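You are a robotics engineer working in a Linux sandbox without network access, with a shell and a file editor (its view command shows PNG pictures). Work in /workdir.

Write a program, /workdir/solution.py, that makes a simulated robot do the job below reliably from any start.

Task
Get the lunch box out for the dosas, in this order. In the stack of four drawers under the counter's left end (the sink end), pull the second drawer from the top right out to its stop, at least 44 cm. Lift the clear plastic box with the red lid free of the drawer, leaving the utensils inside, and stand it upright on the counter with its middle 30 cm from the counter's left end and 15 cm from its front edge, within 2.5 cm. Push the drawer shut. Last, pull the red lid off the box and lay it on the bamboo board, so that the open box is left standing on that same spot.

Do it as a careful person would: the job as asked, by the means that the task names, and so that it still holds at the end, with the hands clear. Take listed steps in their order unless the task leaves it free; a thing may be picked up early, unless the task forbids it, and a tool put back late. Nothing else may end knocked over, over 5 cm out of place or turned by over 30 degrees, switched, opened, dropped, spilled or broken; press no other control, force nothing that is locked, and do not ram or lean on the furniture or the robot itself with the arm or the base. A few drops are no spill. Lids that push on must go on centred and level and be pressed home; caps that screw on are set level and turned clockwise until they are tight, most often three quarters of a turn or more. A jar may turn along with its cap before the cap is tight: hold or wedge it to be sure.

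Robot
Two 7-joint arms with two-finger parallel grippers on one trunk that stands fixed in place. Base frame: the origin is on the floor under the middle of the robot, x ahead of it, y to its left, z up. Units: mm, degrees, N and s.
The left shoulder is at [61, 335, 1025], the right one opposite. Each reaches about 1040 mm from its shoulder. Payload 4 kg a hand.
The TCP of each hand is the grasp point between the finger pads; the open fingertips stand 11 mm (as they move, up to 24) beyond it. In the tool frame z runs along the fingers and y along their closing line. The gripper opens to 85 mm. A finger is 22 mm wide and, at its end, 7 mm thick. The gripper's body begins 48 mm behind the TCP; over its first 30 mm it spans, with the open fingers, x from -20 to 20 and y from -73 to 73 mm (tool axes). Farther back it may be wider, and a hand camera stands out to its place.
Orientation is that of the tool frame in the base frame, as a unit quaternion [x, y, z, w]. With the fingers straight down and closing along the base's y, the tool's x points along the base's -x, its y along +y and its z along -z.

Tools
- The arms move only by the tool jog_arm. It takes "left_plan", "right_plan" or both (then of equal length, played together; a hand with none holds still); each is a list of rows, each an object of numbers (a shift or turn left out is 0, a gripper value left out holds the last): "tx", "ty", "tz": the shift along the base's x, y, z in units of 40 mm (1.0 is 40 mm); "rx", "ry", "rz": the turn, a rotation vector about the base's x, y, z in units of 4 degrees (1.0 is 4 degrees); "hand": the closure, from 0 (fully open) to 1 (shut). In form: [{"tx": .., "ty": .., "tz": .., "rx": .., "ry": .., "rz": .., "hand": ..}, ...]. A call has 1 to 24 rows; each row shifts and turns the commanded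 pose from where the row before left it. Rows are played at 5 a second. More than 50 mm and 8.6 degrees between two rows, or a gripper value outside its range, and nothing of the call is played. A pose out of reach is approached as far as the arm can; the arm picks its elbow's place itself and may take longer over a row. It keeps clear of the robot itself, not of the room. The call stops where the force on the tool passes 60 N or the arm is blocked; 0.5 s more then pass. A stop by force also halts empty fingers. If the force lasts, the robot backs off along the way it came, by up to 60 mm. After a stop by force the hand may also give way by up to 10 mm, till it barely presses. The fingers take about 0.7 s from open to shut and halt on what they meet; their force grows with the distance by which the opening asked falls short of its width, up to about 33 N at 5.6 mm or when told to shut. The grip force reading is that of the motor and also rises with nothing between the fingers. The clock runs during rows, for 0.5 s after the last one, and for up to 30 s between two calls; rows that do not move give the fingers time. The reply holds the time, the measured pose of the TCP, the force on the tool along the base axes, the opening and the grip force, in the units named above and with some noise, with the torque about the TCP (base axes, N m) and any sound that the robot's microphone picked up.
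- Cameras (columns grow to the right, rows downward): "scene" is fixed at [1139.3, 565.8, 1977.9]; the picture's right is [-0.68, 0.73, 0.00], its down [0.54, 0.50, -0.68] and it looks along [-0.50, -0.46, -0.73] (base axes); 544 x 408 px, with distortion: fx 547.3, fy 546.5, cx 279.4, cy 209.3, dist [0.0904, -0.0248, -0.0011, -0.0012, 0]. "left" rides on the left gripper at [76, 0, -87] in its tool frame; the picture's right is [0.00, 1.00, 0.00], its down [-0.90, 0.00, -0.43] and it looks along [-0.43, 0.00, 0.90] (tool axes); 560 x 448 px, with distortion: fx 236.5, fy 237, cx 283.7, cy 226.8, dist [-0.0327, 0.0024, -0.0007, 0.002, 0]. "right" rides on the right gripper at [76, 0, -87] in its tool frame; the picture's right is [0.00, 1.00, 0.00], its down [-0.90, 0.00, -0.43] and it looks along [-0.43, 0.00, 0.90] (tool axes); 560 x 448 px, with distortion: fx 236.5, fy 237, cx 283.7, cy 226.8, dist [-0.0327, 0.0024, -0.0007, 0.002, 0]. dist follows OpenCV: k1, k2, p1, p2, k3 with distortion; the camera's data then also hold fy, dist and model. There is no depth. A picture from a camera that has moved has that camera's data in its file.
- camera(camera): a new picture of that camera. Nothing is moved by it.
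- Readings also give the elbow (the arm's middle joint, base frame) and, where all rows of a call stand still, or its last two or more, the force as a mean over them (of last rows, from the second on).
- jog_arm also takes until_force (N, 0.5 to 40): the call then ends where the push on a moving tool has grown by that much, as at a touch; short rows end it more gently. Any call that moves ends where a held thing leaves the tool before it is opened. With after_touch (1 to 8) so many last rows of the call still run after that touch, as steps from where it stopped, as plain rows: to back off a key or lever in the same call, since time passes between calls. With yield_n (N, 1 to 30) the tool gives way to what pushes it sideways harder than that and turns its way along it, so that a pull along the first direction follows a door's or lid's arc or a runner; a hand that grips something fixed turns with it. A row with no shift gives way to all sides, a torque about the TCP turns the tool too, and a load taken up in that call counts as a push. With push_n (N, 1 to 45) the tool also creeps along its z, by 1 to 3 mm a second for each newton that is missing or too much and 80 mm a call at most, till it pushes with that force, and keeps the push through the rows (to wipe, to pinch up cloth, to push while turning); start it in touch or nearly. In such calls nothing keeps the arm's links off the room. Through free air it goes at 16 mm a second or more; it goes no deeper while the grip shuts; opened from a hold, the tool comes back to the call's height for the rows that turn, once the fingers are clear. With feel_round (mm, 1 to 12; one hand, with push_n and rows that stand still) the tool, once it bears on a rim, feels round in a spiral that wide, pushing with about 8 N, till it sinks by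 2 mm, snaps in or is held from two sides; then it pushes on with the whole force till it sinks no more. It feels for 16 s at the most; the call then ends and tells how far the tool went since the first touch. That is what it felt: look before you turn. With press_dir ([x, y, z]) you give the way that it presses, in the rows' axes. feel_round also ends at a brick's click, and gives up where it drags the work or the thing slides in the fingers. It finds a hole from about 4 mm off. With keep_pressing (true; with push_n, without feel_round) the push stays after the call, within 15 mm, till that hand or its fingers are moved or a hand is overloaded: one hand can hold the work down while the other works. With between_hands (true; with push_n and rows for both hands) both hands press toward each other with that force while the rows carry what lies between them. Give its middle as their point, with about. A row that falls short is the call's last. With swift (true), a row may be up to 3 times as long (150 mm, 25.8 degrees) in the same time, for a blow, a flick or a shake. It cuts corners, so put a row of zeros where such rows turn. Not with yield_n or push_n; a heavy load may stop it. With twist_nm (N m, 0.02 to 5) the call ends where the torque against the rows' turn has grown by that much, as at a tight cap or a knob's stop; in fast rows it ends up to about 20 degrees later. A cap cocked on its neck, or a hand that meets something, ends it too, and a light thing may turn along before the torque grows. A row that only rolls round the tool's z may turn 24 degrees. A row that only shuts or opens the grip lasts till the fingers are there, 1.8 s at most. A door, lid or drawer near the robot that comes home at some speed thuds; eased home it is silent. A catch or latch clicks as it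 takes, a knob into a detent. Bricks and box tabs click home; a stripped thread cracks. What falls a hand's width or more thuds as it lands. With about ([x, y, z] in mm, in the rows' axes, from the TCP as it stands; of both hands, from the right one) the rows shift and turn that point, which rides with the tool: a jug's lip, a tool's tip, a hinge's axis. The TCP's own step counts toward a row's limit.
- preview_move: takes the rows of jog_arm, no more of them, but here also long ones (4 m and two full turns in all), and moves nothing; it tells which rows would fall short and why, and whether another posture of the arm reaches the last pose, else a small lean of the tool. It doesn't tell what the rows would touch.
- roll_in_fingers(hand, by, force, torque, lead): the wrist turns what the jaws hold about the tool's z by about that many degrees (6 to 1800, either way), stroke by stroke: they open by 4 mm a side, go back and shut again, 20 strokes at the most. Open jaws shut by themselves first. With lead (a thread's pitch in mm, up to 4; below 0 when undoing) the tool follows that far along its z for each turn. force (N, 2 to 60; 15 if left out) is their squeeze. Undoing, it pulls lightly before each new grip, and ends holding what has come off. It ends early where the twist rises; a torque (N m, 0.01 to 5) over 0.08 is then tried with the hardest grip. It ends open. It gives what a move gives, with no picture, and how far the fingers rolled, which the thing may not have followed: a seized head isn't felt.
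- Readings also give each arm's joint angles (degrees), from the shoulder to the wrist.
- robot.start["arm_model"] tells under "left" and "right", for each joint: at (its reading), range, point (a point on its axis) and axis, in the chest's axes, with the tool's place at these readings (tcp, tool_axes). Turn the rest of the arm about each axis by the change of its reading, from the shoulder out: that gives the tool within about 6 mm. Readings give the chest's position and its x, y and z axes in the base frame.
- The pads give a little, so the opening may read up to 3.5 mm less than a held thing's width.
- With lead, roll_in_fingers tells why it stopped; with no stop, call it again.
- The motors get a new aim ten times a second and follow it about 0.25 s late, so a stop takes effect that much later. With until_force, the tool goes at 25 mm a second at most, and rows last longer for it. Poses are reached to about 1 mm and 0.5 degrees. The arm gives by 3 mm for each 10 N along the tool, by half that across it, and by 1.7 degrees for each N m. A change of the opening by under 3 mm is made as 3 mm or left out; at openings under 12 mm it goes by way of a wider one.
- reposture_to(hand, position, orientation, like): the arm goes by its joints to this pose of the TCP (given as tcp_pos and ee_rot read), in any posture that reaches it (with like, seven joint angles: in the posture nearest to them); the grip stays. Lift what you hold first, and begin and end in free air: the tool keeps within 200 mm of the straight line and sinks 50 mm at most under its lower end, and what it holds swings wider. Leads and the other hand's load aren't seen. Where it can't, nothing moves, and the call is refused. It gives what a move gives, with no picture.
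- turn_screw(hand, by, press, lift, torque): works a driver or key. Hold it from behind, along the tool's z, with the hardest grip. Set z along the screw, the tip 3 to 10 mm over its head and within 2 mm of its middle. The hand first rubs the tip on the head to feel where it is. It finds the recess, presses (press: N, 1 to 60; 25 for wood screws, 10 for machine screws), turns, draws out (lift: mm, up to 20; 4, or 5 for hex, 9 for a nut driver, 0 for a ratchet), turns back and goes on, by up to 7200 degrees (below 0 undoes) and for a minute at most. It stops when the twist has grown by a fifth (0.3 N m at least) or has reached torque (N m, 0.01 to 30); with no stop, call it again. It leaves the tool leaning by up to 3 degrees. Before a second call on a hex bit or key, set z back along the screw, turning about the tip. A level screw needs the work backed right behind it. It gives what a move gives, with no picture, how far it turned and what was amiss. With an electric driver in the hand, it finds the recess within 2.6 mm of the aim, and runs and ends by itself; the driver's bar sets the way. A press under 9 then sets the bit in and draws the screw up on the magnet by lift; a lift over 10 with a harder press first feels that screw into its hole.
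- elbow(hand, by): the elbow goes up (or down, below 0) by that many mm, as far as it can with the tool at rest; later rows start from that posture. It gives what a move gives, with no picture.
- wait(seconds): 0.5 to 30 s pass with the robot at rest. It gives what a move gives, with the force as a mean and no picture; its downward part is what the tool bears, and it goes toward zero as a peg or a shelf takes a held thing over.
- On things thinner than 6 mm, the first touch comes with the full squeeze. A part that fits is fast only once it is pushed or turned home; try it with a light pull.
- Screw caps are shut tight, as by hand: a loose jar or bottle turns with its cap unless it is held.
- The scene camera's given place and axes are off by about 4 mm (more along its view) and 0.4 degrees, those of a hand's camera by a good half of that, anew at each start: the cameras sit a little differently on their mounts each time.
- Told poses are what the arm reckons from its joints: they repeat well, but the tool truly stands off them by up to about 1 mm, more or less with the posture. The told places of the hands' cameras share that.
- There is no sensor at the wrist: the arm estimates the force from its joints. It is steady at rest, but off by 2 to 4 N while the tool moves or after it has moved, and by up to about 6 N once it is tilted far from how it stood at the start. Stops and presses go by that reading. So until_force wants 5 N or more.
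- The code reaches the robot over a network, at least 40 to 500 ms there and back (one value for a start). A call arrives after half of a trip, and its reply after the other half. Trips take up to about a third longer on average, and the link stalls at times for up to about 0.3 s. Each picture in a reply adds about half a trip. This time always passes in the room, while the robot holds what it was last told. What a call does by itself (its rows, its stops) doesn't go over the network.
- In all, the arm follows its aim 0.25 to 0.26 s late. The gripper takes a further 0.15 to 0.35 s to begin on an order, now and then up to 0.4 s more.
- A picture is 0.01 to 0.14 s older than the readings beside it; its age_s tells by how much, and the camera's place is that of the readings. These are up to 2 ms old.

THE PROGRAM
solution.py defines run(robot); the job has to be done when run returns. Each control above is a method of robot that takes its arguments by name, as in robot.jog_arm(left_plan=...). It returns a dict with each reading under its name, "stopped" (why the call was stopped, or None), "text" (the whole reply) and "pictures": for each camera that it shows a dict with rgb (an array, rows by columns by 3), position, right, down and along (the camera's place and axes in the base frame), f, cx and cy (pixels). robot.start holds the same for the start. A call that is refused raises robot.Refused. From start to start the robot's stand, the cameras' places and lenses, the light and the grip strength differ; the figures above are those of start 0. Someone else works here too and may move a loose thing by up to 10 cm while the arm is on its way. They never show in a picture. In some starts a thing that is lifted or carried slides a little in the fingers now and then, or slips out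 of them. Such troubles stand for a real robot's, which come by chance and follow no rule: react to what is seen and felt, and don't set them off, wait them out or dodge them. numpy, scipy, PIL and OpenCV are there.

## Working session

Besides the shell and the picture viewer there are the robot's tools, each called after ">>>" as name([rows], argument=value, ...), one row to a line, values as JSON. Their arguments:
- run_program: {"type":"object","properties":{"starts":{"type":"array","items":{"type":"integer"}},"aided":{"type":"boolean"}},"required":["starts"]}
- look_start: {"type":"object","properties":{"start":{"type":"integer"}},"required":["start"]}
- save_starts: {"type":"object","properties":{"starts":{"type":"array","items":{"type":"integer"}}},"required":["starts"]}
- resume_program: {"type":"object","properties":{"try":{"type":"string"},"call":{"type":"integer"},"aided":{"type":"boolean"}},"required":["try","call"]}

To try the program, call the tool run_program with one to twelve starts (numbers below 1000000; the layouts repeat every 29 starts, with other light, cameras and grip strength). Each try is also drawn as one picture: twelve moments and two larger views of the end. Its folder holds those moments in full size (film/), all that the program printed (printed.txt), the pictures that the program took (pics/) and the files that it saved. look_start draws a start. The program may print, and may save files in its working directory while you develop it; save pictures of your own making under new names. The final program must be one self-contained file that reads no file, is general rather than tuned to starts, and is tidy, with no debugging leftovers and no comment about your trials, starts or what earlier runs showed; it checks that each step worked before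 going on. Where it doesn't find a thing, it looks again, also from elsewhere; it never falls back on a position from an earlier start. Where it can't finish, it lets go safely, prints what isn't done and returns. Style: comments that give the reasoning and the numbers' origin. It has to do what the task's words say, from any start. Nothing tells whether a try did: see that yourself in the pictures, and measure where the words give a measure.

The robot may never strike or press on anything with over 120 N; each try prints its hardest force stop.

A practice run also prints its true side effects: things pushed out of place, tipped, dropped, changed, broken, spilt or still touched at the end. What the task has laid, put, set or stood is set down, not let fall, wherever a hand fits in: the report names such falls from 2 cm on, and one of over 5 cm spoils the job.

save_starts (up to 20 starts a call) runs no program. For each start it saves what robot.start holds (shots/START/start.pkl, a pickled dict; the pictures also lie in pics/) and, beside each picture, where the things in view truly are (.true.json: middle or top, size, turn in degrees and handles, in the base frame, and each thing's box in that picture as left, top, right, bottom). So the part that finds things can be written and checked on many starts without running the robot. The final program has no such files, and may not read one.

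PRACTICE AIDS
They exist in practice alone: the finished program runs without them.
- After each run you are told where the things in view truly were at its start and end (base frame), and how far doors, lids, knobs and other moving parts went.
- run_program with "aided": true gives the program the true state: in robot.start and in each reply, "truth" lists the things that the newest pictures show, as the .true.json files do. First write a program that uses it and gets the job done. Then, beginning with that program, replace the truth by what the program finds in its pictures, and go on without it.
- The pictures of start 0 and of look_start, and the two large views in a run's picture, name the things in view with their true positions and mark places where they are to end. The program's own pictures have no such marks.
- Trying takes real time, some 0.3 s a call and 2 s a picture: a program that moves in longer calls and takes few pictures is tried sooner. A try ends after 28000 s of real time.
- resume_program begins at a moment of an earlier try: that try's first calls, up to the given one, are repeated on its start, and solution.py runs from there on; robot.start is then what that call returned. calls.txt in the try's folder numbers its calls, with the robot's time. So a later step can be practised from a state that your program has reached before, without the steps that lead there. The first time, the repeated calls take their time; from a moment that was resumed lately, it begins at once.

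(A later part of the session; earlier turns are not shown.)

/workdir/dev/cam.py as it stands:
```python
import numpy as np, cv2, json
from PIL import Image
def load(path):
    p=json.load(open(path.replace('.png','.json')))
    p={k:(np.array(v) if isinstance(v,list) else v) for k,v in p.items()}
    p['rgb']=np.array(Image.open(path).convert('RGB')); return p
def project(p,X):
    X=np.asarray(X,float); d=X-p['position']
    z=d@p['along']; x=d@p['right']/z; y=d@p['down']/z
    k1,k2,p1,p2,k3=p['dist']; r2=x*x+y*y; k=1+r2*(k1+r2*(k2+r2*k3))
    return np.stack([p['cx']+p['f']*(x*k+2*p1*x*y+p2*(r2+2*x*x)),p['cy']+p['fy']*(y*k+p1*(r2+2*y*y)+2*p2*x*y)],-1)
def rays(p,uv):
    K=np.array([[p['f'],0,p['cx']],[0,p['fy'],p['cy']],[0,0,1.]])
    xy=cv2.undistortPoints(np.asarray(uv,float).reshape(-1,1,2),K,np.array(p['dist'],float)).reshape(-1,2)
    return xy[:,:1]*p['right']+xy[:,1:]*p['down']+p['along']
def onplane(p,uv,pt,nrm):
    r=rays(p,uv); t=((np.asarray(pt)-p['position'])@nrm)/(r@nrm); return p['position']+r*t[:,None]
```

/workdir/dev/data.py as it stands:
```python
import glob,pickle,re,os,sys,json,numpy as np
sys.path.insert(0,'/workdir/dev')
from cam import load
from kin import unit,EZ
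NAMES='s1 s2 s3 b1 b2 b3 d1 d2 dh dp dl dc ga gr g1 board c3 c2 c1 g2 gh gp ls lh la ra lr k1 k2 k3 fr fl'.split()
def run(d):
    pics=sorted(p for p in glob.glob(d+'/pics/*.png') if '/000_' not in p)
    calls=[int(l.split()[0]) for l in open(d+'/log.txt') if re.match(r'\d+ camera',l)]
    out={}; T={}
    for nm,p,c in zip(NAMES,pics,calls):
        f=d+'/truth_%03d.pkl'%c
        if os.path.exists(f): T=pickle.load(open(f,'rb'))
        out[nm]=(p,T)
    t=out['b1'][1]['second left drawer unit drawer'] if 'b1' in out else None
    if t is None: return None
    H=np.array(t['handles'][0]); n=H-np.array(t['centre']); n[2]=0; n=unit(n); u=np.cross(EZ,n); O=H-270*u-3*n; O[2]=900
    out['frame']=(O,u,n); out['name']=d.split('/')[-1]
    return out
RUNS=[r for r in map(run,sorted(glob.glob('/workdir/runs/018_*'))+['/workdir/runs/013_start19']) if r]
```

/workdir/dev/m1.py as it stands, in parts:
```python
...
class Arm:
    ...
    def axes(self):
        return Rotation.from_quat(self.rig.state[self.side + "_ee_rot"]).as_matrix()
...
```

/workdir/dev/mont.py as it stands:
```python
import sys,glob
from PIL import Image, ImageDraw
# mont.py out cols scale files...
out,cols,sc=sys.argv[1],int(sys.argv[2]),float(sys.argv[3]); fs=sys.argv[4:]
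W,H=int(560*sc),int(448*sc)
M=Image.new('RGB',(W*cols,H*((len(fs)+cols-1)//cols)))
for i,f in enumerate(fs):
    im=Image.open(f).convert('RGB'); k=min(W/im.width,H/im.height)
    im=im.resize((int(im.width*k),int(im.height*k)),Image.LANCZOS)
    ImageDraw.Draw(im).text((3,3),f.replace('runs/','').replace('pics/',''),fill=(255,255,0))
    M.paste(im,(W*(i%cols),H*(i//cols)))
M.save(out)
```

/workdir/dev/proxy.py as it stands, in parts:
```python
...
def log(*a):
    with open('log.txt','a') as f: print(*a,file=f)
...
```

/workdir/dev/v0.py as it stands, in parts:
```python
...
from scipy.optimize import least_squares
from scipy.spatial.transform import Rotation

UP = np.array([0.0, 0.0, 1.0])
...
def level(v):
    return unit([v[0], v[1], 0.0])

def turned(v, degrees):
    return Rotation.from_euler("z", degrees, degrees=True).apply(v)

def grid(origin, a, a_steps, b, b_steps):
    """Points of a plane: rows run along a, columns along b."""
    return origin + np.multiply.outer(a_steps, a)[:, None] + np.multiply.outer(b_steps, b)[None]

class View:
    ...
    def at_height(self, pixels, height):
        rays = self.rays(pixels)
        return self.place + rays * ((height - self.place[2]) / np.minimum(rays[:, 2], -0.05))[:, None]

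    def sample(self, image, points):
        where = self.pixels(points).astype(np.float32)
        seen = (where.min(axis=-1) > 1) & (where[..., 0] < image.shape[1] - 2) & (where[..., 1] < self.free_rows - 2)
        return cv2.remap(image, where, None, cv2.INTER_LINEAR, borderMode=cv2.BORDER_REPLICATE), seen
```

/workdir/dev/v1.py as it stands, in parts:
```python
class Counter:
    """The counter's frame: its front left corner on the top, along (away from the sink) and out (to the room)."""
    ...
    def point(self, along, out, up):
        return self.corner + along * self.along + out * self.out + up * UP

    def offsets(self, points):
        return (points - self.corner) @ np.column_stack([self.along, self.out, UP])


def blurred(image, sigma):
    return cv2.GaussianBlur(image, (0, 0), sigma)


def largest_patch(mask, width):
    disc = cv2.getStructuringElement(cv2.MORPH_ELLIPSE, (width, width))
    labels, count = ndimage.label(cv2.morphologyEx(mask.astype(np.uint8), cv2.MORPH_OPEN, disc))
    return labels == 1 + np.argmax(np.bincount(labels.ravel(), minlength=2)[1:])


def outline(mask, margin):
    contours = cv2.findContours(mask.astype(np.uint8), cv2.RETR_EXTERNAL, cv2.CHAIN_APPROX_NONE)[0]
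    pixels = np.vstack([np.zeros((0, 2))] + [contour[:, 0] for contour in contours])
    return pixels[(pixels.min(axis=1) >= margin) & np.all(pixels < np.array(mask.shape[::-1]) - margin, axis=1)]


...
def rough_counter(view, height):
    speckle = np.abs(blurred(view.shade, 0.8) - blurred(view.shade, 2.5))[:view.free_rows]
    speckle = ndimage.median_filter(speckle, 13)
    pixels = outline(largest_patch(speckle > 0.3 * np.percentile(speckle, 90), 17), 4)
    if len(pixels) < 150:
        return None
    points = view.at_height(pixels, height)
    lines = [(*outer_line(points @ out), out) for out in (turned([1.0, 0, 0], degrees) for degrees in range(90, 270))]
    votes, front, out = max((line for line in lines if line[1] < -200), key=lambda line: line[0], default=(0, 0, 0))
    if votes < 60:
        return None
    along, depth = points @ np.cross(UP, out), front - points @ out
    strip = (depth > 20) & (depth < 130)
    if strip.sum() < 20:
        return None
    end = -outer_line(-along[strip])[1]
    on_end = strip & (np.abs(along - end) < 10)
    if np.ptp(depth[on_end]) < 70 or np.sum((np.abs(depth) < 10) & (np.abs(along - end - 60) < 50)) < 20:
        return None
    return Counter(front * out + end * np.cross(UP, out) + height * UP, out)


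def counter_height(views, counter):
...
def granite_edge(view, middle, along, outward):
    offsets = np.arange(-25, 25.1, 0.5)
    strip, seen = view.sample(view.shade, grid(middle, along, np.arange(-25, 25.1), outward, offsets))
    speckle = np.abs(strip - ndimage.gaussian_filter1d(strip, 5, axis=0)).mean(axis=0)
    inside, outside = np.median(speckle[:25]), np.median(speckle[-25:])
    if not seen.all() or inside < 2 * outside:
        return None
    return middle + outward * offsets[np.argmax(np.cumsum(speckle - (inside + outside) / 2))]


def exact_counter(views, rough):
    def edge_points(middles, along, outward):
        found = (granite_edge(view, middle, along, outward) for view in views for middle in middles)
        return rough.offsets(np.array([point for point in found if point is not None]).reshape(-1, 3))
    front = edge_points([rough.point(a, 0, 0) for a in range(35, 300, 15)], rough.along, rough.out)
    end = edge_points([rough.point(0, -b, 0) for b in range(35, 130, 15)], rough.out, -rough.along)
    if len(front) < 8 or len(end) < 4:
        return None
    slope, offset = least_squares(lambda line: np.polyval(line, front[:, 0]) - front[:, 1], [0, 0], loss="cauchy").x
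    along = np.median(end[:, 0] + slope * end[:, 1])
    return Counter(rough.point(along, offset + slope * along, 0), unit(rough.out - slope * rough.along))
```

View /tmp/a.png

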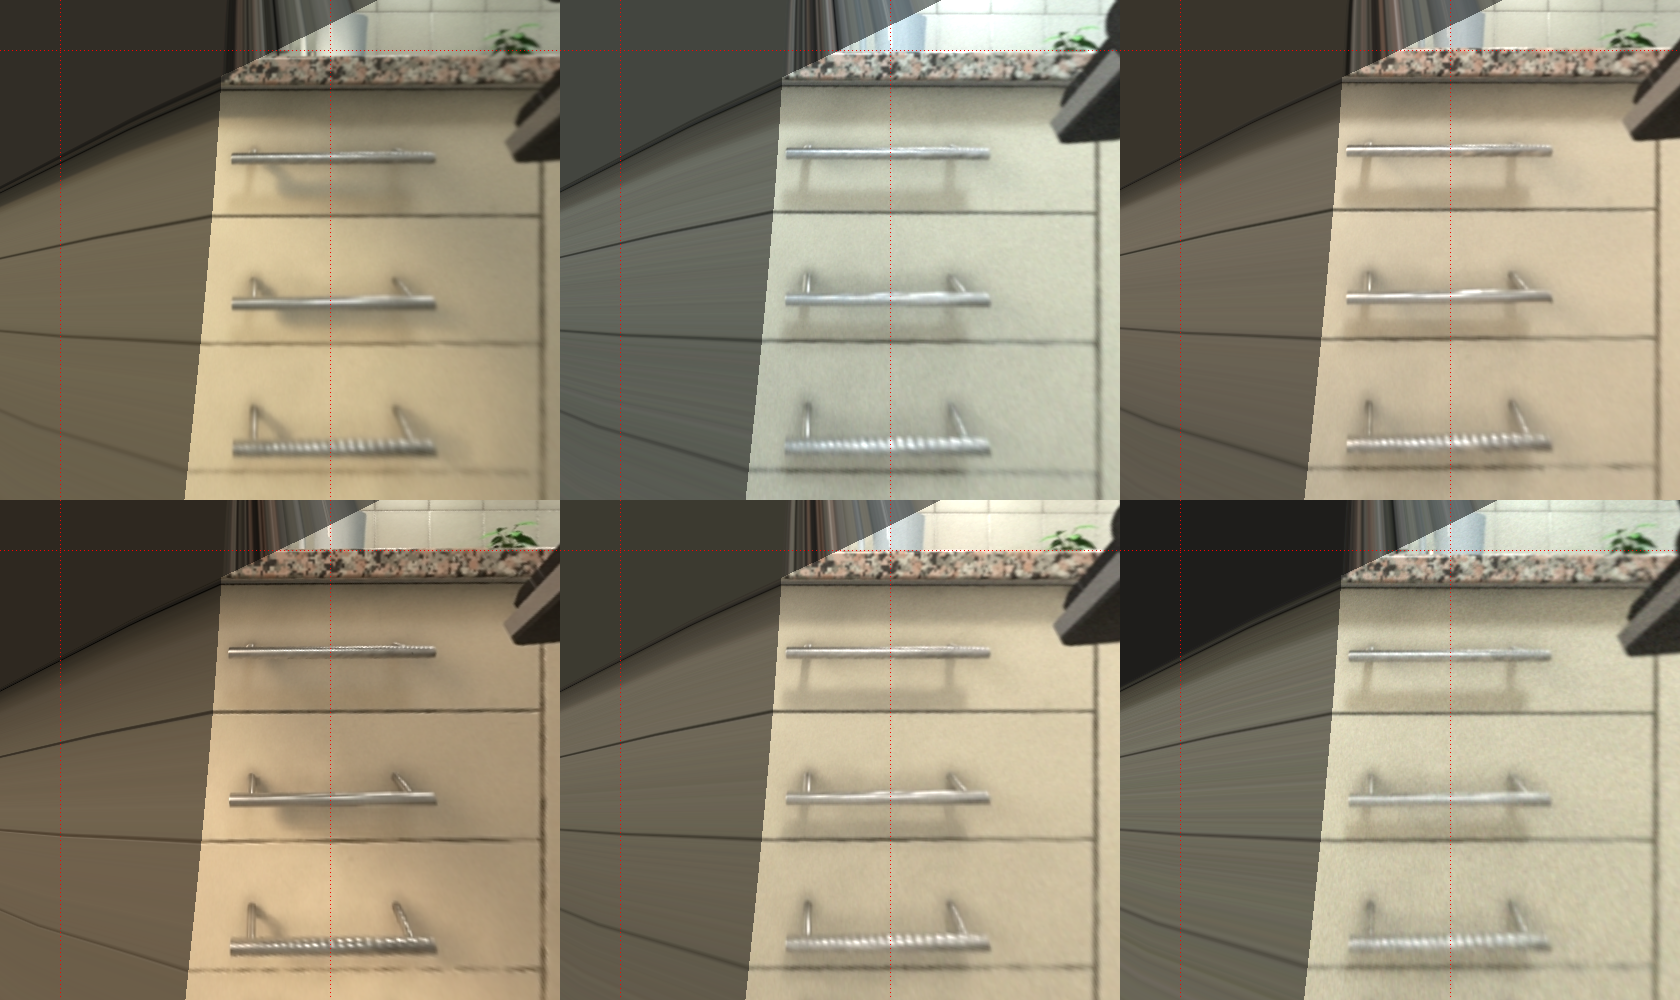

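```bash
cd /workdir; cat > /tmp/d.py <<'EOF'
import sys,time; sys.path.insert(0,'/workdir/dev')
from data import RUNS; from cam import load
exec(open('dev/v0.py').read()+open('dev/v1.py').read())
from PIL import Image
acc={}
for r in RUNS:
  O,u,n=r['frame']; C=Counter(O,n); row=[]
  for k in ('s2','s3'):
    view=View(load(r[k][0]),255)
    e=[granite_edge(view,C.point(10,-b,0),n,-u) for b in range(35,130,15)]
    f=[granite_edge(view,C.point(a,0,0),u,n) for a in range(45,200,15)]
    row+=[np.median([C.offsets(p)[0] for p in e if p is not None]),np.median([C.offsets(p)[1] for p in f if p is not None])]
    im,seen=view.sample(view.rgb,grid(O,u,np.arange(-50,100,.5),-n,np.arange(-40,260,.5)))
    acc[k]=acc.get(k,0)+im/np.percentile(im,95)*220/12
  row.append(counter_height([View(load(r[k][0]),255) for k in('s2','s3')],C)[0])
  print(r['name'],np.round(row,1)); acc.setdefault('r',[]).append(row)
print(np.mean(acc['r'],0).round(1),np.std(acc['r'],0).round(1))
for k in('s2','s3'): acc[k][100,::4]=(255,0,0); acc[k][::4,80]=(255,0,0)
Image.fromarray(np.clip(np.hstack([acc['s2'],acc['s3']]),0,255).astype(np.uint8)).save('/tmp/a.png')
EOF
python3 /tmp/d.py
```

```text
018_start33 [ 17.5  -7.   16.5  -5.  897. ]
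018_start36 [  5.   -2.5   6.   -4.  904. ]
018_start38 [ 18.   -1.5  16.   -1.2 893. ]
018_start39 [ 16.   -4.   15.   -2.7 896. ]
018_start42 [ 13.3  -3.5  13.5  -3.7 901. ]
018_start44 [ 1.35e+01 -5.00e-01  1.20e+01 -8.00e-01  8.97e+02]
018_start46 [  8.   -4.   10.   -2.5 904. ]
018_start49 [ 10.8  -3.   14.5  -2.5 900. ]
018_start51 [ 17.5  -6.   16.   -6.  896. ]
018_start54 [ 5.50e+00 -5.00e-01  6.50e+00 -5.00e-01  9.02e+02]
018_start55 [ 19.5  -1.5  18.5  -1.5 897. ]
013_start19 [ 16.   -2.5  16.   -3.5 898. ]
[ 13.4  -3.   13.4  -2.8 898.8] [4.8 1.9 3.8 1.6 3.3]
```

View /tmp/a.png

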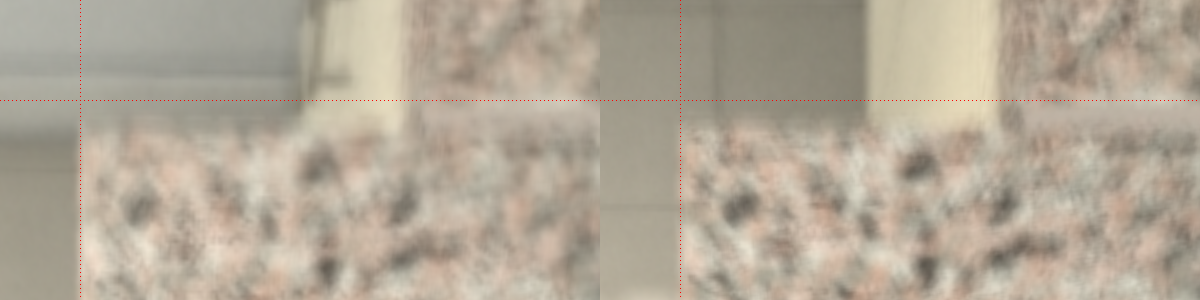

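```bash
cd /workdir
cat > dev/t1.py <<'EOF'
import sys,time; sys.path.insert(0,'/workdir/dev')
from data import RUNS; from cam import load
exec(open('dev/v0.py').read()+open('dev/v1.py').read())
def err(c,r):
    O,u,n=r['frame']; O=O+10*u
    if c is None: return None
    e=c.corner-O; g=c.point(300,-150,0)-(O+300*u-150*n)
    return [round(float(x),1) for x in (e@u,e@n,e[2],np.degrees(np.cross(n,c.out)[2]),np.linalg.norm(g[:2]))]
for r in RUNS:
    t=time.time()
    vs=[View(load(r[k][0]),255) for k in('s1','s2','s3')]
    c=rough_counter(vs[0],900)
    h=counter_height(vs[1:],c)
    c2=rough_counter(vs[1],h[0]); c2b=rough_counter(vs[2],h[0])
    c3=exact_counter(vs[1:],c2 or c2b)
    print(r['name'],err(c,r),round(h[1],2),err(c2,r),err(c2b,r),err(c3,r),round(time.time()-t,1))
EOF
python3 dev/t1.py
```

```text
018_start33 [15.2, -1.3, 0.0, 1.1, 14.1] 0.7 [0.1, -1.9, -3.0, 0.1, 2.4] [1.0, -2.9, -3.0, -0.9, 3.9] [2.8, -7.5, -3.0, -1.0, 5.8] 1.4
018_start36 [-4.5, -1.3, 0.0, -0.9, 4.2] 0.93 None [-5.1, -8.4, 4.0, -2.9, 7.5] [-1.6, -6.5, 4.0, -1.1, 1.4] 1.3Traceback (most recent call last):
  File "/workdir/dev/t1.py", line 13, in <module>
    h=counter_height(vs[1:],c)
  File "<string>", line 116, in counter_height
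AttributeError: 'NoneType' object has no attribute 'point'
```

```bash
cd /workdir; cat > /tmp/d.py <<'EOF'
import sys,time; sys.path.insert(0,'/workdir/dev')
from data import RUNS; from cam import load
exec(open('dev/v0.py').read()+open('dev/v1.py').read())
np.set_printoptions(linewidth=200,suppress=True)
def edge2(view, middle, along, outward):
    offsets = np.arange(-25, 25.1, 0.5)
    strip, seen = view.sample(np.log(view.rgb+6), grid(middle, along, np.arange(-25, 25.1), outward, offsets))
    if not seen.all(): return None
    change=np.linalg.norm(strip[:,4:]-strip[:,:-4],axis=2).mean(0)
    inside,outside=np.median(change[:25]),np.median(change[-25:])
    if inside<2*outside: return None
    return middle+outward*offsets[2+np.argmax(np.cumsum(change-(inside*.7+outside*.3)))]
for fn in granite_edge,edge2:
 for k in ('s2','s3'):
  A=[]
  for r in RUNS:
    O,u,n=r['frame']; C=Counter(O,n)
    view=View(load(r[k][0]),255)
    f=[fn(view,C.point(a,0,0),u,n) for a in range(45,330,20)]
    A.append([np.nan if p is None else C.offsets(p)[1] for p in f])
  A=np.array(A); print(k,np.nanmean(A,0).round(1)); print('  ',np.nanstd(A-np.nanmean(A,1)[:,None],0).round(1), np.isnan(A).sum(0))
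EOF
python3 /tmp/d.py 2>/dev/null
```

```text
s2 [-3.8 -5.  -7.5 -4.2 -1.3 -1.2 -1.5 -3.7 -1.5 -2.3 -4.6 -2.5 -0.7 -0.9 -1. ]
   [2.5 1.3 1.3 2.3 0.6 0.7 0.8 1.  0.5 1.5 4.  2.  0.6 0.6 0.7] [0 0 0 0 0 0 0 0 0 0 2 1 0 0 0]
s3 [-3.9 -3.9 -6.3 -2.8 -1.4 -1.3 -1.5 -3.9  nan  nan  nan  nan  nan  nan  nan]
   [2.1 0.5 1.8 1.8 0.3 0.3 0.7 1.5 nan nan nan nan nan nan nan] [ 0  0  0  0  0  0  0  0 12 12 12 12 12 12 12]
s2 [  1.5  -0.2   1.3   1.3   1.2   0.9   0.7 -11.6  -9.7  -3.2  -1.5   0.1   0.6   0.4  -4. ]
   [1.4 4.4 1.4 1.4 1.4 1.4 1.2 1.5 5.8 4.5 3.  1.2 1.3 1.3 6.2] [0 0 0 0 0 0 0 0 0 0 0 0 0 0 0]
s3 [ -5.4  -5.   -3.9   0.8   0.9   0.8   0.3 -11.8   nan   nan   nan   nan   nan   nan   nan]
   [3.3 4.1 5.6 1.4 1.6 1.6 1.3 1.6 nan nan nan nan nan nan nan] [ 0  0  0  0  0  0  0  0 12 12 12 12 12 12 12]
```

```bash
cd /workdir; cat > /tmp/d.py <<'EOF'
import sys,time; sys.path.insert(0,'/workdir/dev')
from data import RUNS; from cam import load
exec(open('dev/v0.py').read()+open('dev/v1.py').read())
np.set_printoptions(linewidth=200,suppress=True)
def mk(th,half,sg):
  def edge(view, middle, along, outward):
    offsets = np.arange(-25, 25.1, 0.5)
    strip, seen = view.sample(view.shade, grid(middle, along, np.arange(-half, half+.1), outward, offsets))
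    speckle = np.abs(strip - ndimage.gaussian_filter1d(strip, sg, axis=0)).mean(axis=0)
    inside, outside = np.median(speckle[:25]), np.median(speckle[-25:])
    if not seen.all() or inside < 2 * outside: return None
    return middle + outward * offsets[np.argmax(np.cumsum(np.sign(speckle - (th*inside + (1-th)*outside))))]
  return edge
for a in (0.25,30,5),(0.25,30,10),(0.35,30,10),(0.15,30,8):
 fn=mk(*a); print(a)
 for k in ('s2','s3'):
  A=[];B=[]
  for r in RUNS:
    O,u,n=r['frame']; C=Counter(O+10*u,n)
    view=View(load(r[k][0]),255)
    f=[fn(view,C.point(a,0,0),u,n) for a in range(40,330,20)]
    A.append([np.nan if p is None else C.offsets(p)[1] for p in f])
    f=[fn(view,C.point(0,-a,0),n,-u) for a in range(40,100,15)]
    B.append([np.nan if p is None else C.offsets(p)[0] for p in f])
  A=np.array(A); print(k,np.nanmean(A,0).round(1),np.nanmean(B,0).round(1)); print('  ',np.nanstd(A-np.nanmedian(A,1)[:,None],0).round(1),np.nanstd(B,0).round(1))
EOF
python3 /tmp/d.py 2>/dev/null
```

```text
(0.25, 30, 5)
s2 [-0.6 -0.9 -1.3 -0.8 -0.5 -0.5 -0.4 -0.7 -0.6 -1.4 -0.7 -0.6 -0.2 -0.2  nan] [ 2.5  2.4  2.  -1.9]
   [1.8 1.2 0.8 0.4 0.3 0.3 0.3 0.2 0.3 1.6 0.4 0.7 0.6 0.5 nan] [4.9 4.9 4.9 6.9]
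s3 [-0.7 -1.2 -1.5 -1.1 -0.8 -0.8 -0.5  nan  nan  nan  nan  nan  nan  nan  nan] [2.3 2.2 2.3 2.5]
   [0.6 0.5 0.7 0.3 0.2 0.3 0.3 nan nan nan nan nan nan nan nan] [3.7 3.8 3.7 3.7]
(0.25, 30, 10)
s2 [-0.1 -0.4 -0.9 -0.4  0.  -0.  -0.1  0.4 -0.5 -0.7 -0.8 -0.5 -0.2 -0.2  nan] [ 2.4  2.4  2.  -3. ]
   [0.9 0.7 0.6 0.3 0.4 0.4 0.3 2.8 0.6 0.4 0.4 0.5 0.7 0.7 nan] [4.9 4.9 4.9 5. ]
s3 [-0.3 -1.4 -1.9 -0.9 -0.2 -0.3 -0.4  nan  nan  nan  nan  nan  nan  nan  nan] [2.  2.  5.4 3.6]
   [0.4 0.9 1.4 0.4 0.3 0.2 0.3 nan nan nan nan nan nan nan nan] [3.9 3.9 1.4 3.5]
(0.35, 30, 10)
s2 [-2.2 -2.1 -3.1 -0.8 -0.2 -0.3 -0.4 -1.  -1.  -1.2 -1.5 -0.9 -0.5 -0.5  nan] [2.7 2.7 2.4 0.1]
   [1.9 1.5 0.8 0.3 0.4 0.3 0.3 0.4 0.5 0.4 1.1 0.5 0.6 0.6 nan] [4.9 4.8 4.8 4.4]
s3 [-1.7 -2.2 -3.6 -1.2 -0.5 -0.6 -0.7  nan  nan  nan  nan  nan  nan  nan  nan] [2.3 2.3 5.6 3.9]
   [1.4 1.  2.  0.3 0.4 0.4 0.2 nan nan nan nan nan nan nan nan] [3.8 3.8 1.3 3.4]
(0.15, 30, 8)
s2 [ 0.5  0.4  0.2  0.   0.2  0.2  0.2  1.  -0.1 -0.4  0.   0.   0.1  0.1  nan] [ 1.9  1.9  1.6 -5.7]
   [0.7 0.6 0.5 0.2 0.2 0.3 0.2 3.1 0.5 0.6 0.8 0.6 0.7 0.7 nan] [5.  4.9 5.  5.5]
s3 [ 0.2 -0.5 -0.8 -0.6  0.  -0.1 -0.1  nan  nan  nan  nan  nan  nan  nan  nan] [1.8 1.6 4.6 2.5]
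   [0.7 0.4 0.8 0.4 0.4 0.3 0.3 nan nan nan nan nan nan nan nan] [3.9 3.7 1.9 3.7]
```

```bash
cd /workdir; python3 - <<'EOF'
s=open('dev/v1.py').read()
s=s.replace("np.arange(-25, 25.1), outward, offsets","np.arange(-30, 30.1), outward, offsets")
s=s.replace("np.cumsum(speckle - (inside + outside) / 2)","np.cumsum(np.sign(speckle - (inside + 3 * outside) / 4))")
s=s.replace("range(35, 300, 15)","range(40, 320, 20)").replace("range(35, 130, 15)","range(40, 80, 15)")
s=s.replace("strip = (depth > 20) & (depth < 130)","strip = (depth > 15) & (depth < 90)").replace("np.ptp(depth[on_end]) < 70","np.ptp(depth[on_end]) < 45")
s=s.replace("len(end) < 4","len(end) < 3")
open('dev/v1.py','w').write(s)
EOF
sed -i 's/O=O+10\*u/O=O+12*u/' dev/t1.py; python3 dev/t1.py
```

```text
018_start33 [13.5, -1.3, 0.0, 1.1, 12.7] 0.69 [-1.3, -1.9, -3.0, 0.1, 2.8] [-2.5, -2.9, -3.0, -0.9, 2.0] [0.9, -4.0, -3.0, -0.3, 2.9] 1.4
018_start36 [-4.5, -1.3, 0.0, -0.9, 4.2] 0.93 [1.0, 2.1, 4.0, 0.1, 2.0] [-7.3, -8.4, 4.0, -2.9, 7.1] [-3.8, -3.2, 4.0, -0.5, 2.6] 1.4
018_start38 [-0.2, 8.1, 0.0, 0.5, 5.9] 0.89 [-5.5, 7.4, -7.0, 0.5, 8.4] [-8.9, 2.0, -7.0, -1.5, 11.2] [-3.4, 3.9, -7.0, 0.1, 5.0] 1.4
018_start39 [-3.9, 8.9, 0.0, 1.8, 9.0] 0.96 [-8.8, 9.5, -4.0, 1.8, 13.8] [-3.5, 4.7, -4.0, 0.8, 5.7] [-1.6, 0.8, -4.0, 0.3, 2.4] 1.4
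018_start42 [-6.1, -1.2, 0.0, -0.5, 5.0] 0.95 [3.4, 1.2, 1.0, 0.5, 2.6] [-0.5, -4.0, 1.0, -1.5, 5.0] [2.0, -1.5, 1.0, 0.0, 2.5] 1.4
018_start44 [-18.6, 5.1, 0.0, -0.0, 19.3] 0.97 [-1.4, 7.0, -3.0, 1.0, 4.5] [-9.9, 1.4, -3.0, -1.0, 10.0] [-3.9, 2.5, -3.0, 0.1, 4.7] 1.4Traceback (most recent call last):
  File "/workdir/dev/t1.py", line 13, in <module>
    h=counter_height(vs[1:],c)
  File "<string>", line 116, in counter_height
AttributeError: 'NoneType' object has no attribute 'point'
```

```bash
cd /workdir; cat > /tmp/d.py <<'EOF'
import sys,time; sys.path.insert(0,'/workdir/dev')
from data import RUNS; from cam import load
exec(open('dev/v0.py').read()+open('dev/v1.py').read())
from PIL import Image
ims=[]
for r in RUNS[5:11]:
  for k in ('s1',):
    view=View(load(r[k][0]),255)
    speckle = np.abs(blurred(view.shade, 0.8) - blurred(view.shade, 2.5))[:view.free_rows]
    speckle = ndimage.median_filter(speckle, 13)
    m=largest_patch(speckle > 0.3 * np.percentile(speckle, 90), 17)
    im=np.clip(speckle/np.percentile(speckle,90)*200,0,255)[...,None].repeat(3,2)
    p=outline(m,4).astype(int); im[p[:,1],p[:,0]]=(255,0,0); ims.append(im); ims.append(view.rgb[:255])
M=np.vstack([np.hstack(ims[i:i+2]) for i in range(0,6,2)])
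Image.fromarray(M.astype(np.uint8)).save('/tmp/a.png')
EOF
python3 /tmp/d.py
```

```text
(no output)
```

View /tmp/a.png

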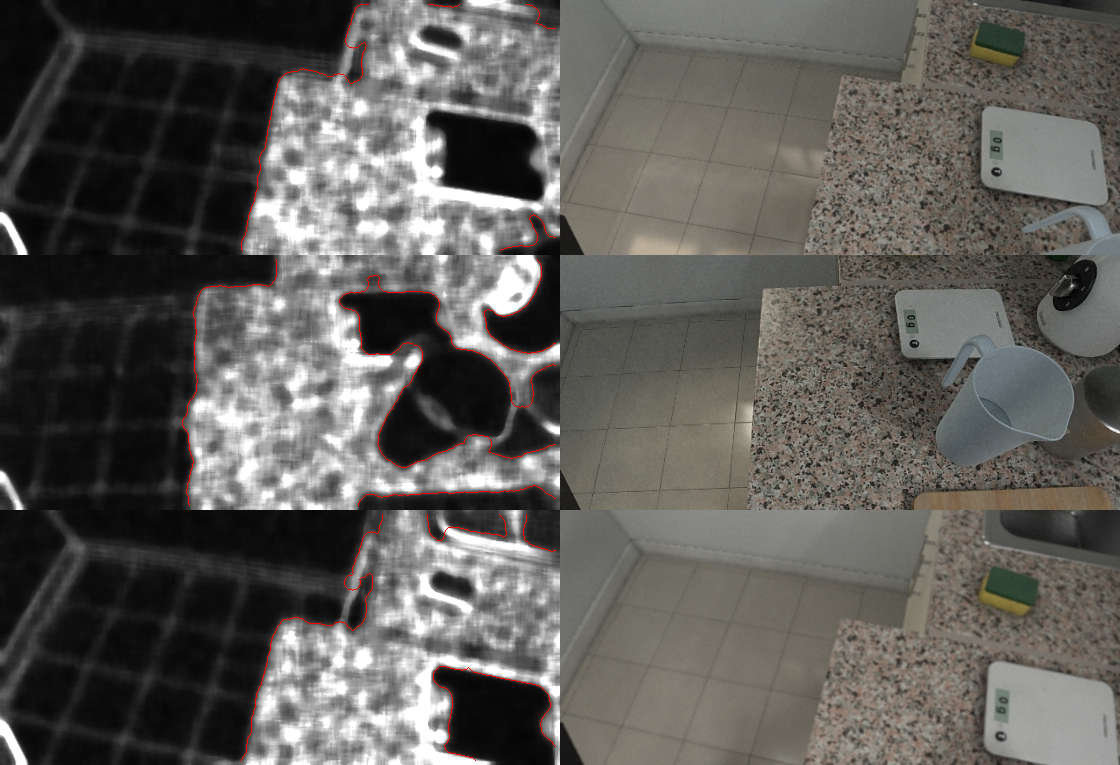

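```bash
cd /workdir; python3 - <<'EOF'
s=open('dev/v1.py').read()
a=s.index('    on_end = strip'); b=s.index('    return Counter(front * out + end')
s=s[:a]+s[b:]
s=s.replace("strip = (depth > 15) & (depth < 90)","strip = (depth > 25) & (depth < 90)")
open('dev/v1.py','w').write(s)
EOF
python3 dev/t1.py
```

```text
018_start33 [13.5, -1.3, 0.0, 1.1, 12.7] 0.69 [-1.3, -1.9, -3.0, 0.1, 2.8] [-2.5, -2.9, -3.0, -0.9, 2.0] [0.9, -4.0, -3.0, -0.3, 2.9] 1.4
018_start36 [-4.5, -1.3, 0.0, -0.9, 4.2] 0.93 [1.0, 2.1, 4.0, 0.1, 2.0] [-10.8, -8.6, 4.0, -2.9, 7.8] [-3.8, -3.2, 4.0, -0.5, 2.6] 1.3
018_start38 [-0.2, 8.1, 0.0, 0.5, 5.9] 0.89 [-5.5, 7.4, -7.0, 0.5, 8.4] [-8.9, 2.0, -7.0, -1.5, 11.2] [-3.4, 3.9, -7.0, 0.1, 5.0] 1.3
018_start39 [-1.3, 8.8, 0.0, 1.8, 6.4] 0.96 [-12.5, 9.6, -4.0, 1.8, 17.5] [-3.5, 4.7, -4.0, 0.8, 5.7] [-2.1, 0.7, -4.0, 0.2, 2.7] 1.3
018_start42 [-6.1, -1.2, 0.0, -0.5, 5.0] 0.95 [3.4, 1.2, 1.0, 0.5, 2.6] [-0.5, -4.0, 1.0, -1.5, 5.0] [2.0, -1.5, 1.0, 0.0, 2.5] 1.3
018_start44 [-18.6, 5.1, 0.0, -0.0, 19.3] 0.97 [-1.4, 7.0, -3.0, 1.0, 4.5] [-9.9, 1.4, -3.0, -1.0, 10.0] [-3.9, 2.5, -3.0, 0.1, 4.7] 1.4Traceback (most recent call last):
  File "/workdir/dev/t1.py", line 14, in <module>
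    c2=rough_counter(vs[1],h[0]); c2b=rough_counter(vs[2],h[0])
                           ~^^^
TypeError: 'NoneType' object is not subscriptable
```

```bash
cd /workdir; cat > /tmp/d.py <<'EOF'
import sys,time; sys.path.insert(0,'/workdir/dev')
from data import RUNS; from cam import load
exec(open('dev/v0.py').read()+open('dev/v1.py').read())
r=RUNS[6]; view=View(load(r['s1'][0]),255)
c=rough_counter(view,900)
O,u,n=r['frame']; C=Counter(O,n)
print(C.offsets(c.corner),c.out,n)
speckle = np.abs(blurred(view.shade, 0.8) - blurred(view.shade, 2.5))[:view.free_rows]
speckle = ndimage.median_filter(speckle, 13)
pixels = outline(largest_patch(speckle > 0.3 * np.percentile(speckle, 90), 17), 4)
print(C.offsets(view.at_height(pixels,900))[::12,:2][:34].round(0).T)
EOF
python3 /tmp/d.py
```

```text
[479.63325185  -2.29302501   0.        ] [-0.61566148 -0.78801075  0.        ] [-0.78759111  0.61619822  0.        ]
[[ -76.  -36.    0.    2.    4.    5.    4.    2.   16.   50.   83.  116.
   147.  177.  206.  234.  261.  286.  311.  335.  359.  382.  405.  427.
   448.  468.  493.  477.  482.  481.  480.  481.  480.  479.]
 [-160. -161. -152. -125.  -99.  -72.  -46.  -19.    6.   13.   17.   10.
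     8.    7.    5.   -0.   -2.    5.   11.   19.    6.    2.   -4.   -2.
     2.    0. -282. -300. -320. -340. -360. -381. -401. -422.]]
```

```bash
cd /workdir; python3 - <<'EOF'
s=open('dev/v1.py').read()
s=s.replace("(turned([1.0, 0, 0], degrees) for degrees in range(90, 270))","(turned(level(-view.axes[:, 0]), turn) for turn in range(-45, 46))")
s=s.replace("votes, front, out = max((line for line in lines if line[1] < -200), key=lambda line: line[0], default=(0, 0, 0))","votes, front, out = max(lines, key=lambda line: line[0])")
s=s.replace("    if votes < 60:\n        return None\n","")
s=s.replace("if strip.sum() < 20:","if votes < 40 or strip.sum() < 20:")
open('dev/v1.py','w').write(s)
EOF
python3 dev/t1.py
```

```text
018_start33 [13.4, -1.6, 0.0, 1.0, 12.8] 0.7 [-0.1, 0.9, -3.0, 0.8, 4.1] [-2.8, -2.9, -3.0, -1.2, 3.2] [0.7, -4.1, -3.0, -0.4, 2.7] 1.3
018_start36 [-1.5, 0.2, 0.0, -0.7, 3.6] 0.93 [0.9, 2.0, 4.0, -0.1, 2.8] [-11.1, -8.8, 4.0, -3.1, 8.4] [-3.7, -2.9, 4.0, -0.4, 2.7] 1.3
018_start38 [-0.0, 8.2, 0.0, 0.7, 5.0] 0.89 [-4.7, 9.9, -7.0, 1.0, 8.8] [-8.2, 2.8, -7.0, -1.1, 10.0] [-3.4, 4.0, -7.0, 0.1, 5.0] 1.3
018_start39 [-1.0, 10.8, 0.0, 2.1, 6.7] 0.96 [-10.0, 12.0, -4.0, 2.8, 17.9] [-3.5, 4.7, -4.0, 0.8, 5.6] [-2.1, 0.9, -4.0, 0.2, 2.7] 1.3
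018_start42 [-2.8, 0.2, 0.0, -0.2, 2.7] 0.95 [4.2, 2.2, 1.0, 1.1, 3.7] [0.1, -2.6, 1.0, -0.9, 3.3] [1.6, -1.7, 1.0, -0.1, 2.2] 1.3
018_start44 [-18.7, 5.4, 0.0, -0.1, 19.4] 0.97 [-2.6, 4.5, -3.0, 0.2, 4.7] [-9.5, 2.0, -3.0, -0.8, 9.6] [-3.7, 2.5, -3.0, 0.1, 4.4] 1.2
018_start46 [-5.7, 13.9, 0.0, 1.9, 11.5] 0.94 [-3.4, 4.8, 4.0, 1.0, 6.1] [-4.0, 3.9, 4.0, 1.0, 6.8] [0.8, 0.1, 4.0, 0.2, 1.1] 1.3
018_start49 [-4.9, 2.8, 0.0, -0.0, 5.7] 0.96 [-5.6, 1.2, -1.0, -0.1, 5.7] [-8.3, -0.4, -1.0, -1.1, 7.6] [-3.3, -1.1, -1.0, 0.1, 3.7] 1.3
018_start51 [-0.3, 1.2, 0.0, 0.5, 2.3] 0.92 [-3.2, -1.6, -4.0, -0.1, 3.2] [-5.4, -6.0, -4.0, -2.1, 5.0] [-0.1, -4.3, -4.0, 0.0, 4.5] 1.3
018_start54 [8.7, 8.7, 0.0, 0.5, 9.6] 0.96 [-4.3, 7.2, 2.0, 0.7, 7.1] [-8.9, 3.2, 2.0, -0.2, 9.3] [-4.7, 2.1, 2.0, 0.1, 5.2] 1.4
018_start55 [22.9, 0.3, 0.0, 0.4, 21.9] 0.69 [4.6, 4.6, -3.0, -0.0, 6.7] [2.3, -4.7, -3.0, -3.1, 15.2] [3.2, 2.5, -3.0, 0.0, 3.9] 1.3
013_start19 [-14.4, 5.0, 0.0, 0.3, 15.5] 0.97 [-1.1, 5.1, -2.0, 1.2, 4.4] [-3.5, -3.6, -2.0, -2.1, 7.8] [0.5, -1.2, -2.0, -0.4, 1.6] 1.3
```

```bash
cd /workdir; cat > /tmp/d.py <<'EOF'
import sys,time; sys.path.insert(0,'/workdir/dev')
from data import RUNS; from cam import load
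exec(open('dev/v0.py').read()+open('dev/v1.py').read())
from PIL import Image
ims=[]
for r in RUNS:
  O,u,n=r['frame']; C=Counter(O,n)
  for k in ('b1','b2'):
    view=View(load(r[k][0]),448)
    L=np.log(view.rgb+6); ch=L[...,2]-(L[...,0]+L[...,1])/2
    im,seen=view.sample(ch,grid(O+3*n,-UP,np.arange(0,620,2.),u,np.arange(100,500,2.)))
    im=im-ndimage.median_filter(im,(31,1))
    im=128+im*1000; im[~seen]=60
    ims.append(np.clip(im,0,255))
M=np.vstack([np.hstack(ims[i:i+8]) for i in range(0,24,8)])
Image.fromarray(M.astype(np.uint8)).save('/tmp/a.png')
EOF
python3 /tmp/d.py
```

```text
(no output)
```

View /tmp/a.png

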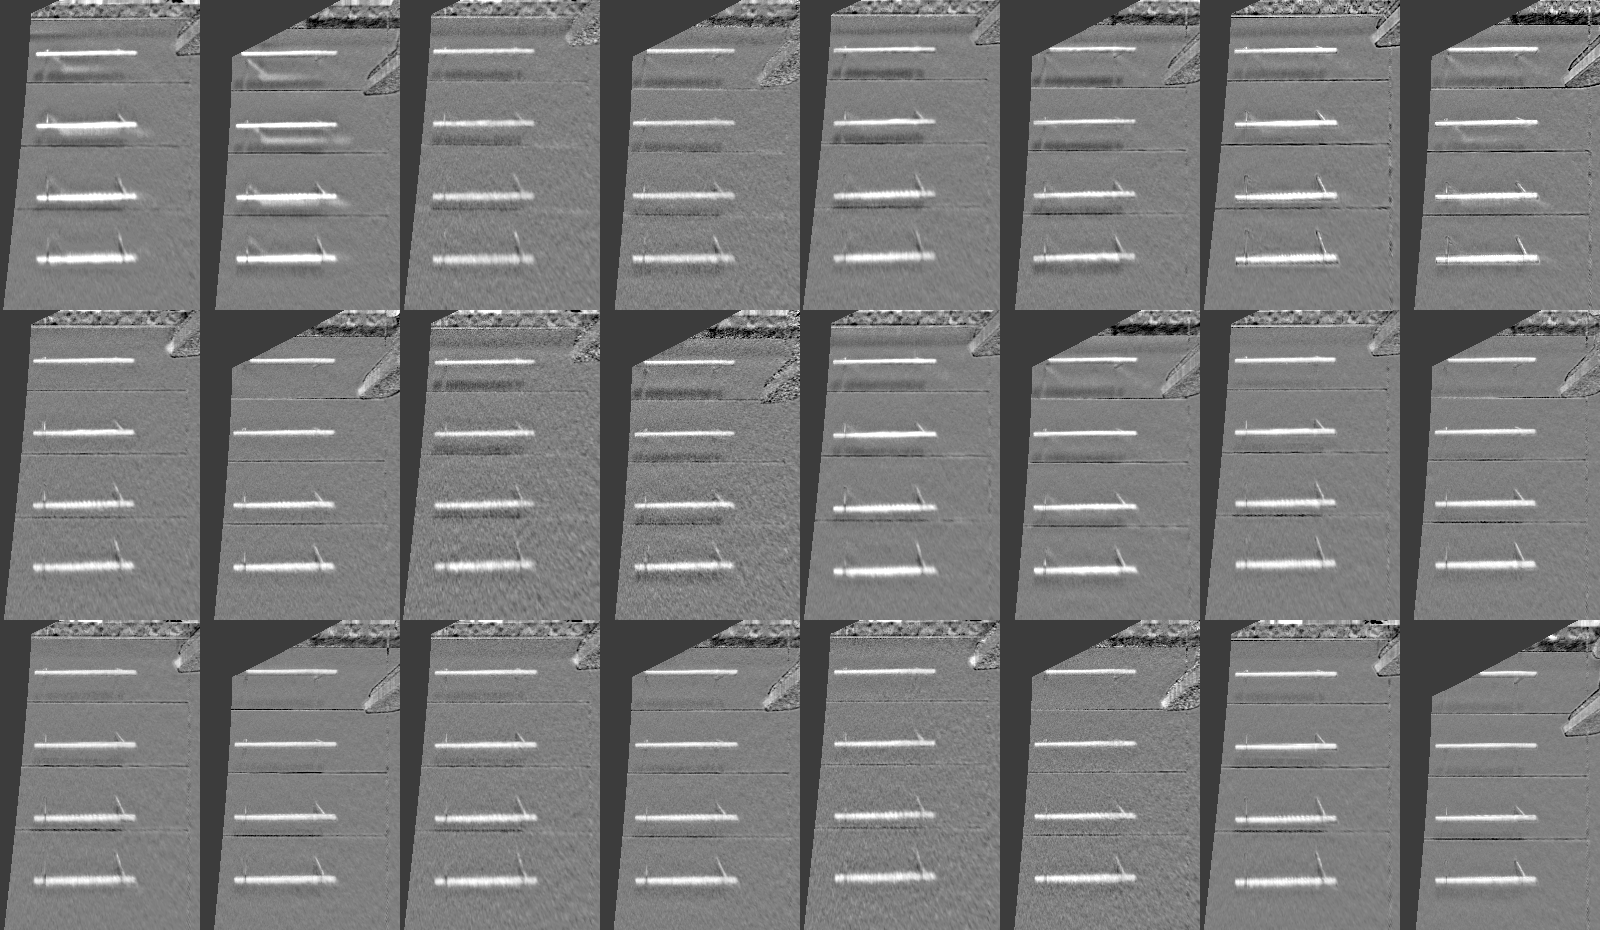

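```bash
cd /workdir; cat > dev/v2.py <<'EOF'


def bars_in(view, counter):
    drops, alongs = np.arange(50.0, 650.0), np.arange(80.0, 440.0, 2.0)
    colour = np.log(view.rgb + 6)
    steel, seen = view.sample(colour[..., 2] - colour[..., :2].mean(axis=2), grid(counter.corner, -UP, drops, counter.along, alongs))
    steel = blurred((steel - ndimage.median_filter(steel, (61, 1))) * seen, 1.5)
    stroke = np.percentile(steel, 70, axis=1)
    bars = []
    for row in find_peaks(stroke, height=0.35 * stroke.max(), distance=75)[0]:
        band = slice(max(row - 12, 0), row + 13)
        weight = np.maximum(stroke[band] - stroke[row] / 2, 0)
        covered = largest_patch(steel[max(row - 3, 0):row + 4].max(axis=0, keepdims=True) > stroke[row] / 3, 1)[0]
        if np.ptp(alongs[covered]) > 100:
            bars.append(np.array([alongs[covered].mean(), 0, -np.average(drops[band], weights=weight)]))
    return bars


def second_handle(views, counter):
    stacks = [bars_in(view, counter) for view in views]
    if any(len(stack) != 4 for stack in stacks):
        return None
    eyes = [counter.offsets(view.place) for view in views]
    rays = [stack[1] - eye for stack, eye in zip(stacks, eyes)]
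    reach = np.linalg.solve(np.column_stack([rays[0][1:], -rays[1][1:]]), (eyes[1] - eyes[0])[1:])
    middle = np.mean([eye + share * ray for eye, share, ray in zip(eyes, reach, rays)], axis=0)
    return counter.point(*middle)
EOF
sed -i 's/^from scipy.spatial.transform/from scipy.signal import find_peaks\nfrom scipy.spatial.transform/' dev/v0.py
cat > dev/t2.py <<'EOF'
import sys,time; sys.path.insert(0,'/workdir/dev')
from data import RUNS; from cam import load
exec(open('dev/v0.py').read()+open('dev/v1.py').read()+open('dev/v2.py').read())
np.set_printoptions(linewidth=200,suppress=True,precision=1)
for r in RUNS:
    t=time.time()
    vs=[View(load(r[k][0]),255) for k in('s1','s2','s3')]
    c=rough_counter(vs[0],900); h=counter_height(vs[1:],c); c=exact_counter(vs[1:],rough_counter(vs[1],h[0]))
    O,u,n=r['frame']; C=Counter(O,n); H=np.array(r['b1'][1]['second left drawer unit drawer']['handles'][0])
    out=[]
    for ks in (('b1','b2'),('c1','c2')):
        if ks[0] not in r: continue
        t=time.time()
        h=second_handle([View(load(r[k][0])) for k in ks],c)
        out.append(None if h is None else C.offsets(h)-C.offsets(H))
    print(r['name'],out,round(time.time()-t,1))
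EOF
python3 dev/t2.py
```

```text
018_start33 [array([ 0.7,  2.2, -1.6]), array([ 0.7,  2.3, -1.3])] 0.2
018_start36 [array([-4.5,  3.2,  3.3]), array([-4.4,  2.8,  3.3])] 0.3
018_start38 [array([-2.9,  2.5,  5.4]), array([-3. ,  2.6,  5.6])] 0.3
018_start39 [array([0.6, 3.8, 4. ]), array([0.5, 4.1, 3.9])] 0.3
018_start42 [array([-3. ,  0.2,  3.2]), array([-3.5, -0. ,  3.3])] 0.2
018_start44 [array([-2. , -0.2,  1. ]), array([-1.4, -0.6,  0.8])] 0.3
018_start46 [array([-2.8,  6.5,  3.3]), array([-2.8,  6.3,  3.2])] 0.3
018_start49 [array([-0.2, -0.7,  4.9]), array([0.1, 0.1, 4.9])] 0.3
018_start51 [array([-1. ,  3.7,  0.8]), array([-2. ,  4.1,  0.8])] 0.2
018_start54 [array([ 0.2,  2.7, -0.2]), array([0.6, 3.2, 0.1])] 0.2
018_start55 [array([-1.3, -0.7,  0.4]), array([-1.5,  0.1,  0.7])] 0.2
013_start19 [array([-0.4,  4.6, -2.1]), array([ 0.3,  4.1, -2.3])] 0.3
```

```bash
cd /workdir; python3 -c "
import sys,os; sys.path.insert(0,'dev')
from data import *
fs=[]
for r in (RUNS[0],RUNS[3]): fs+= [r[k][0] for k in 'd1 d2 dh dc gr g1 gh lr fr'.split()]
os.system('python3 dev/mont.py /tmp/a.png 5 0.65 '+' '.join(fs[:9]+[RUNS[0]['board'][0]]+fs[9:]+[RUNS[3]['k2'][0]]))
"
```

```text
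(no output)
```

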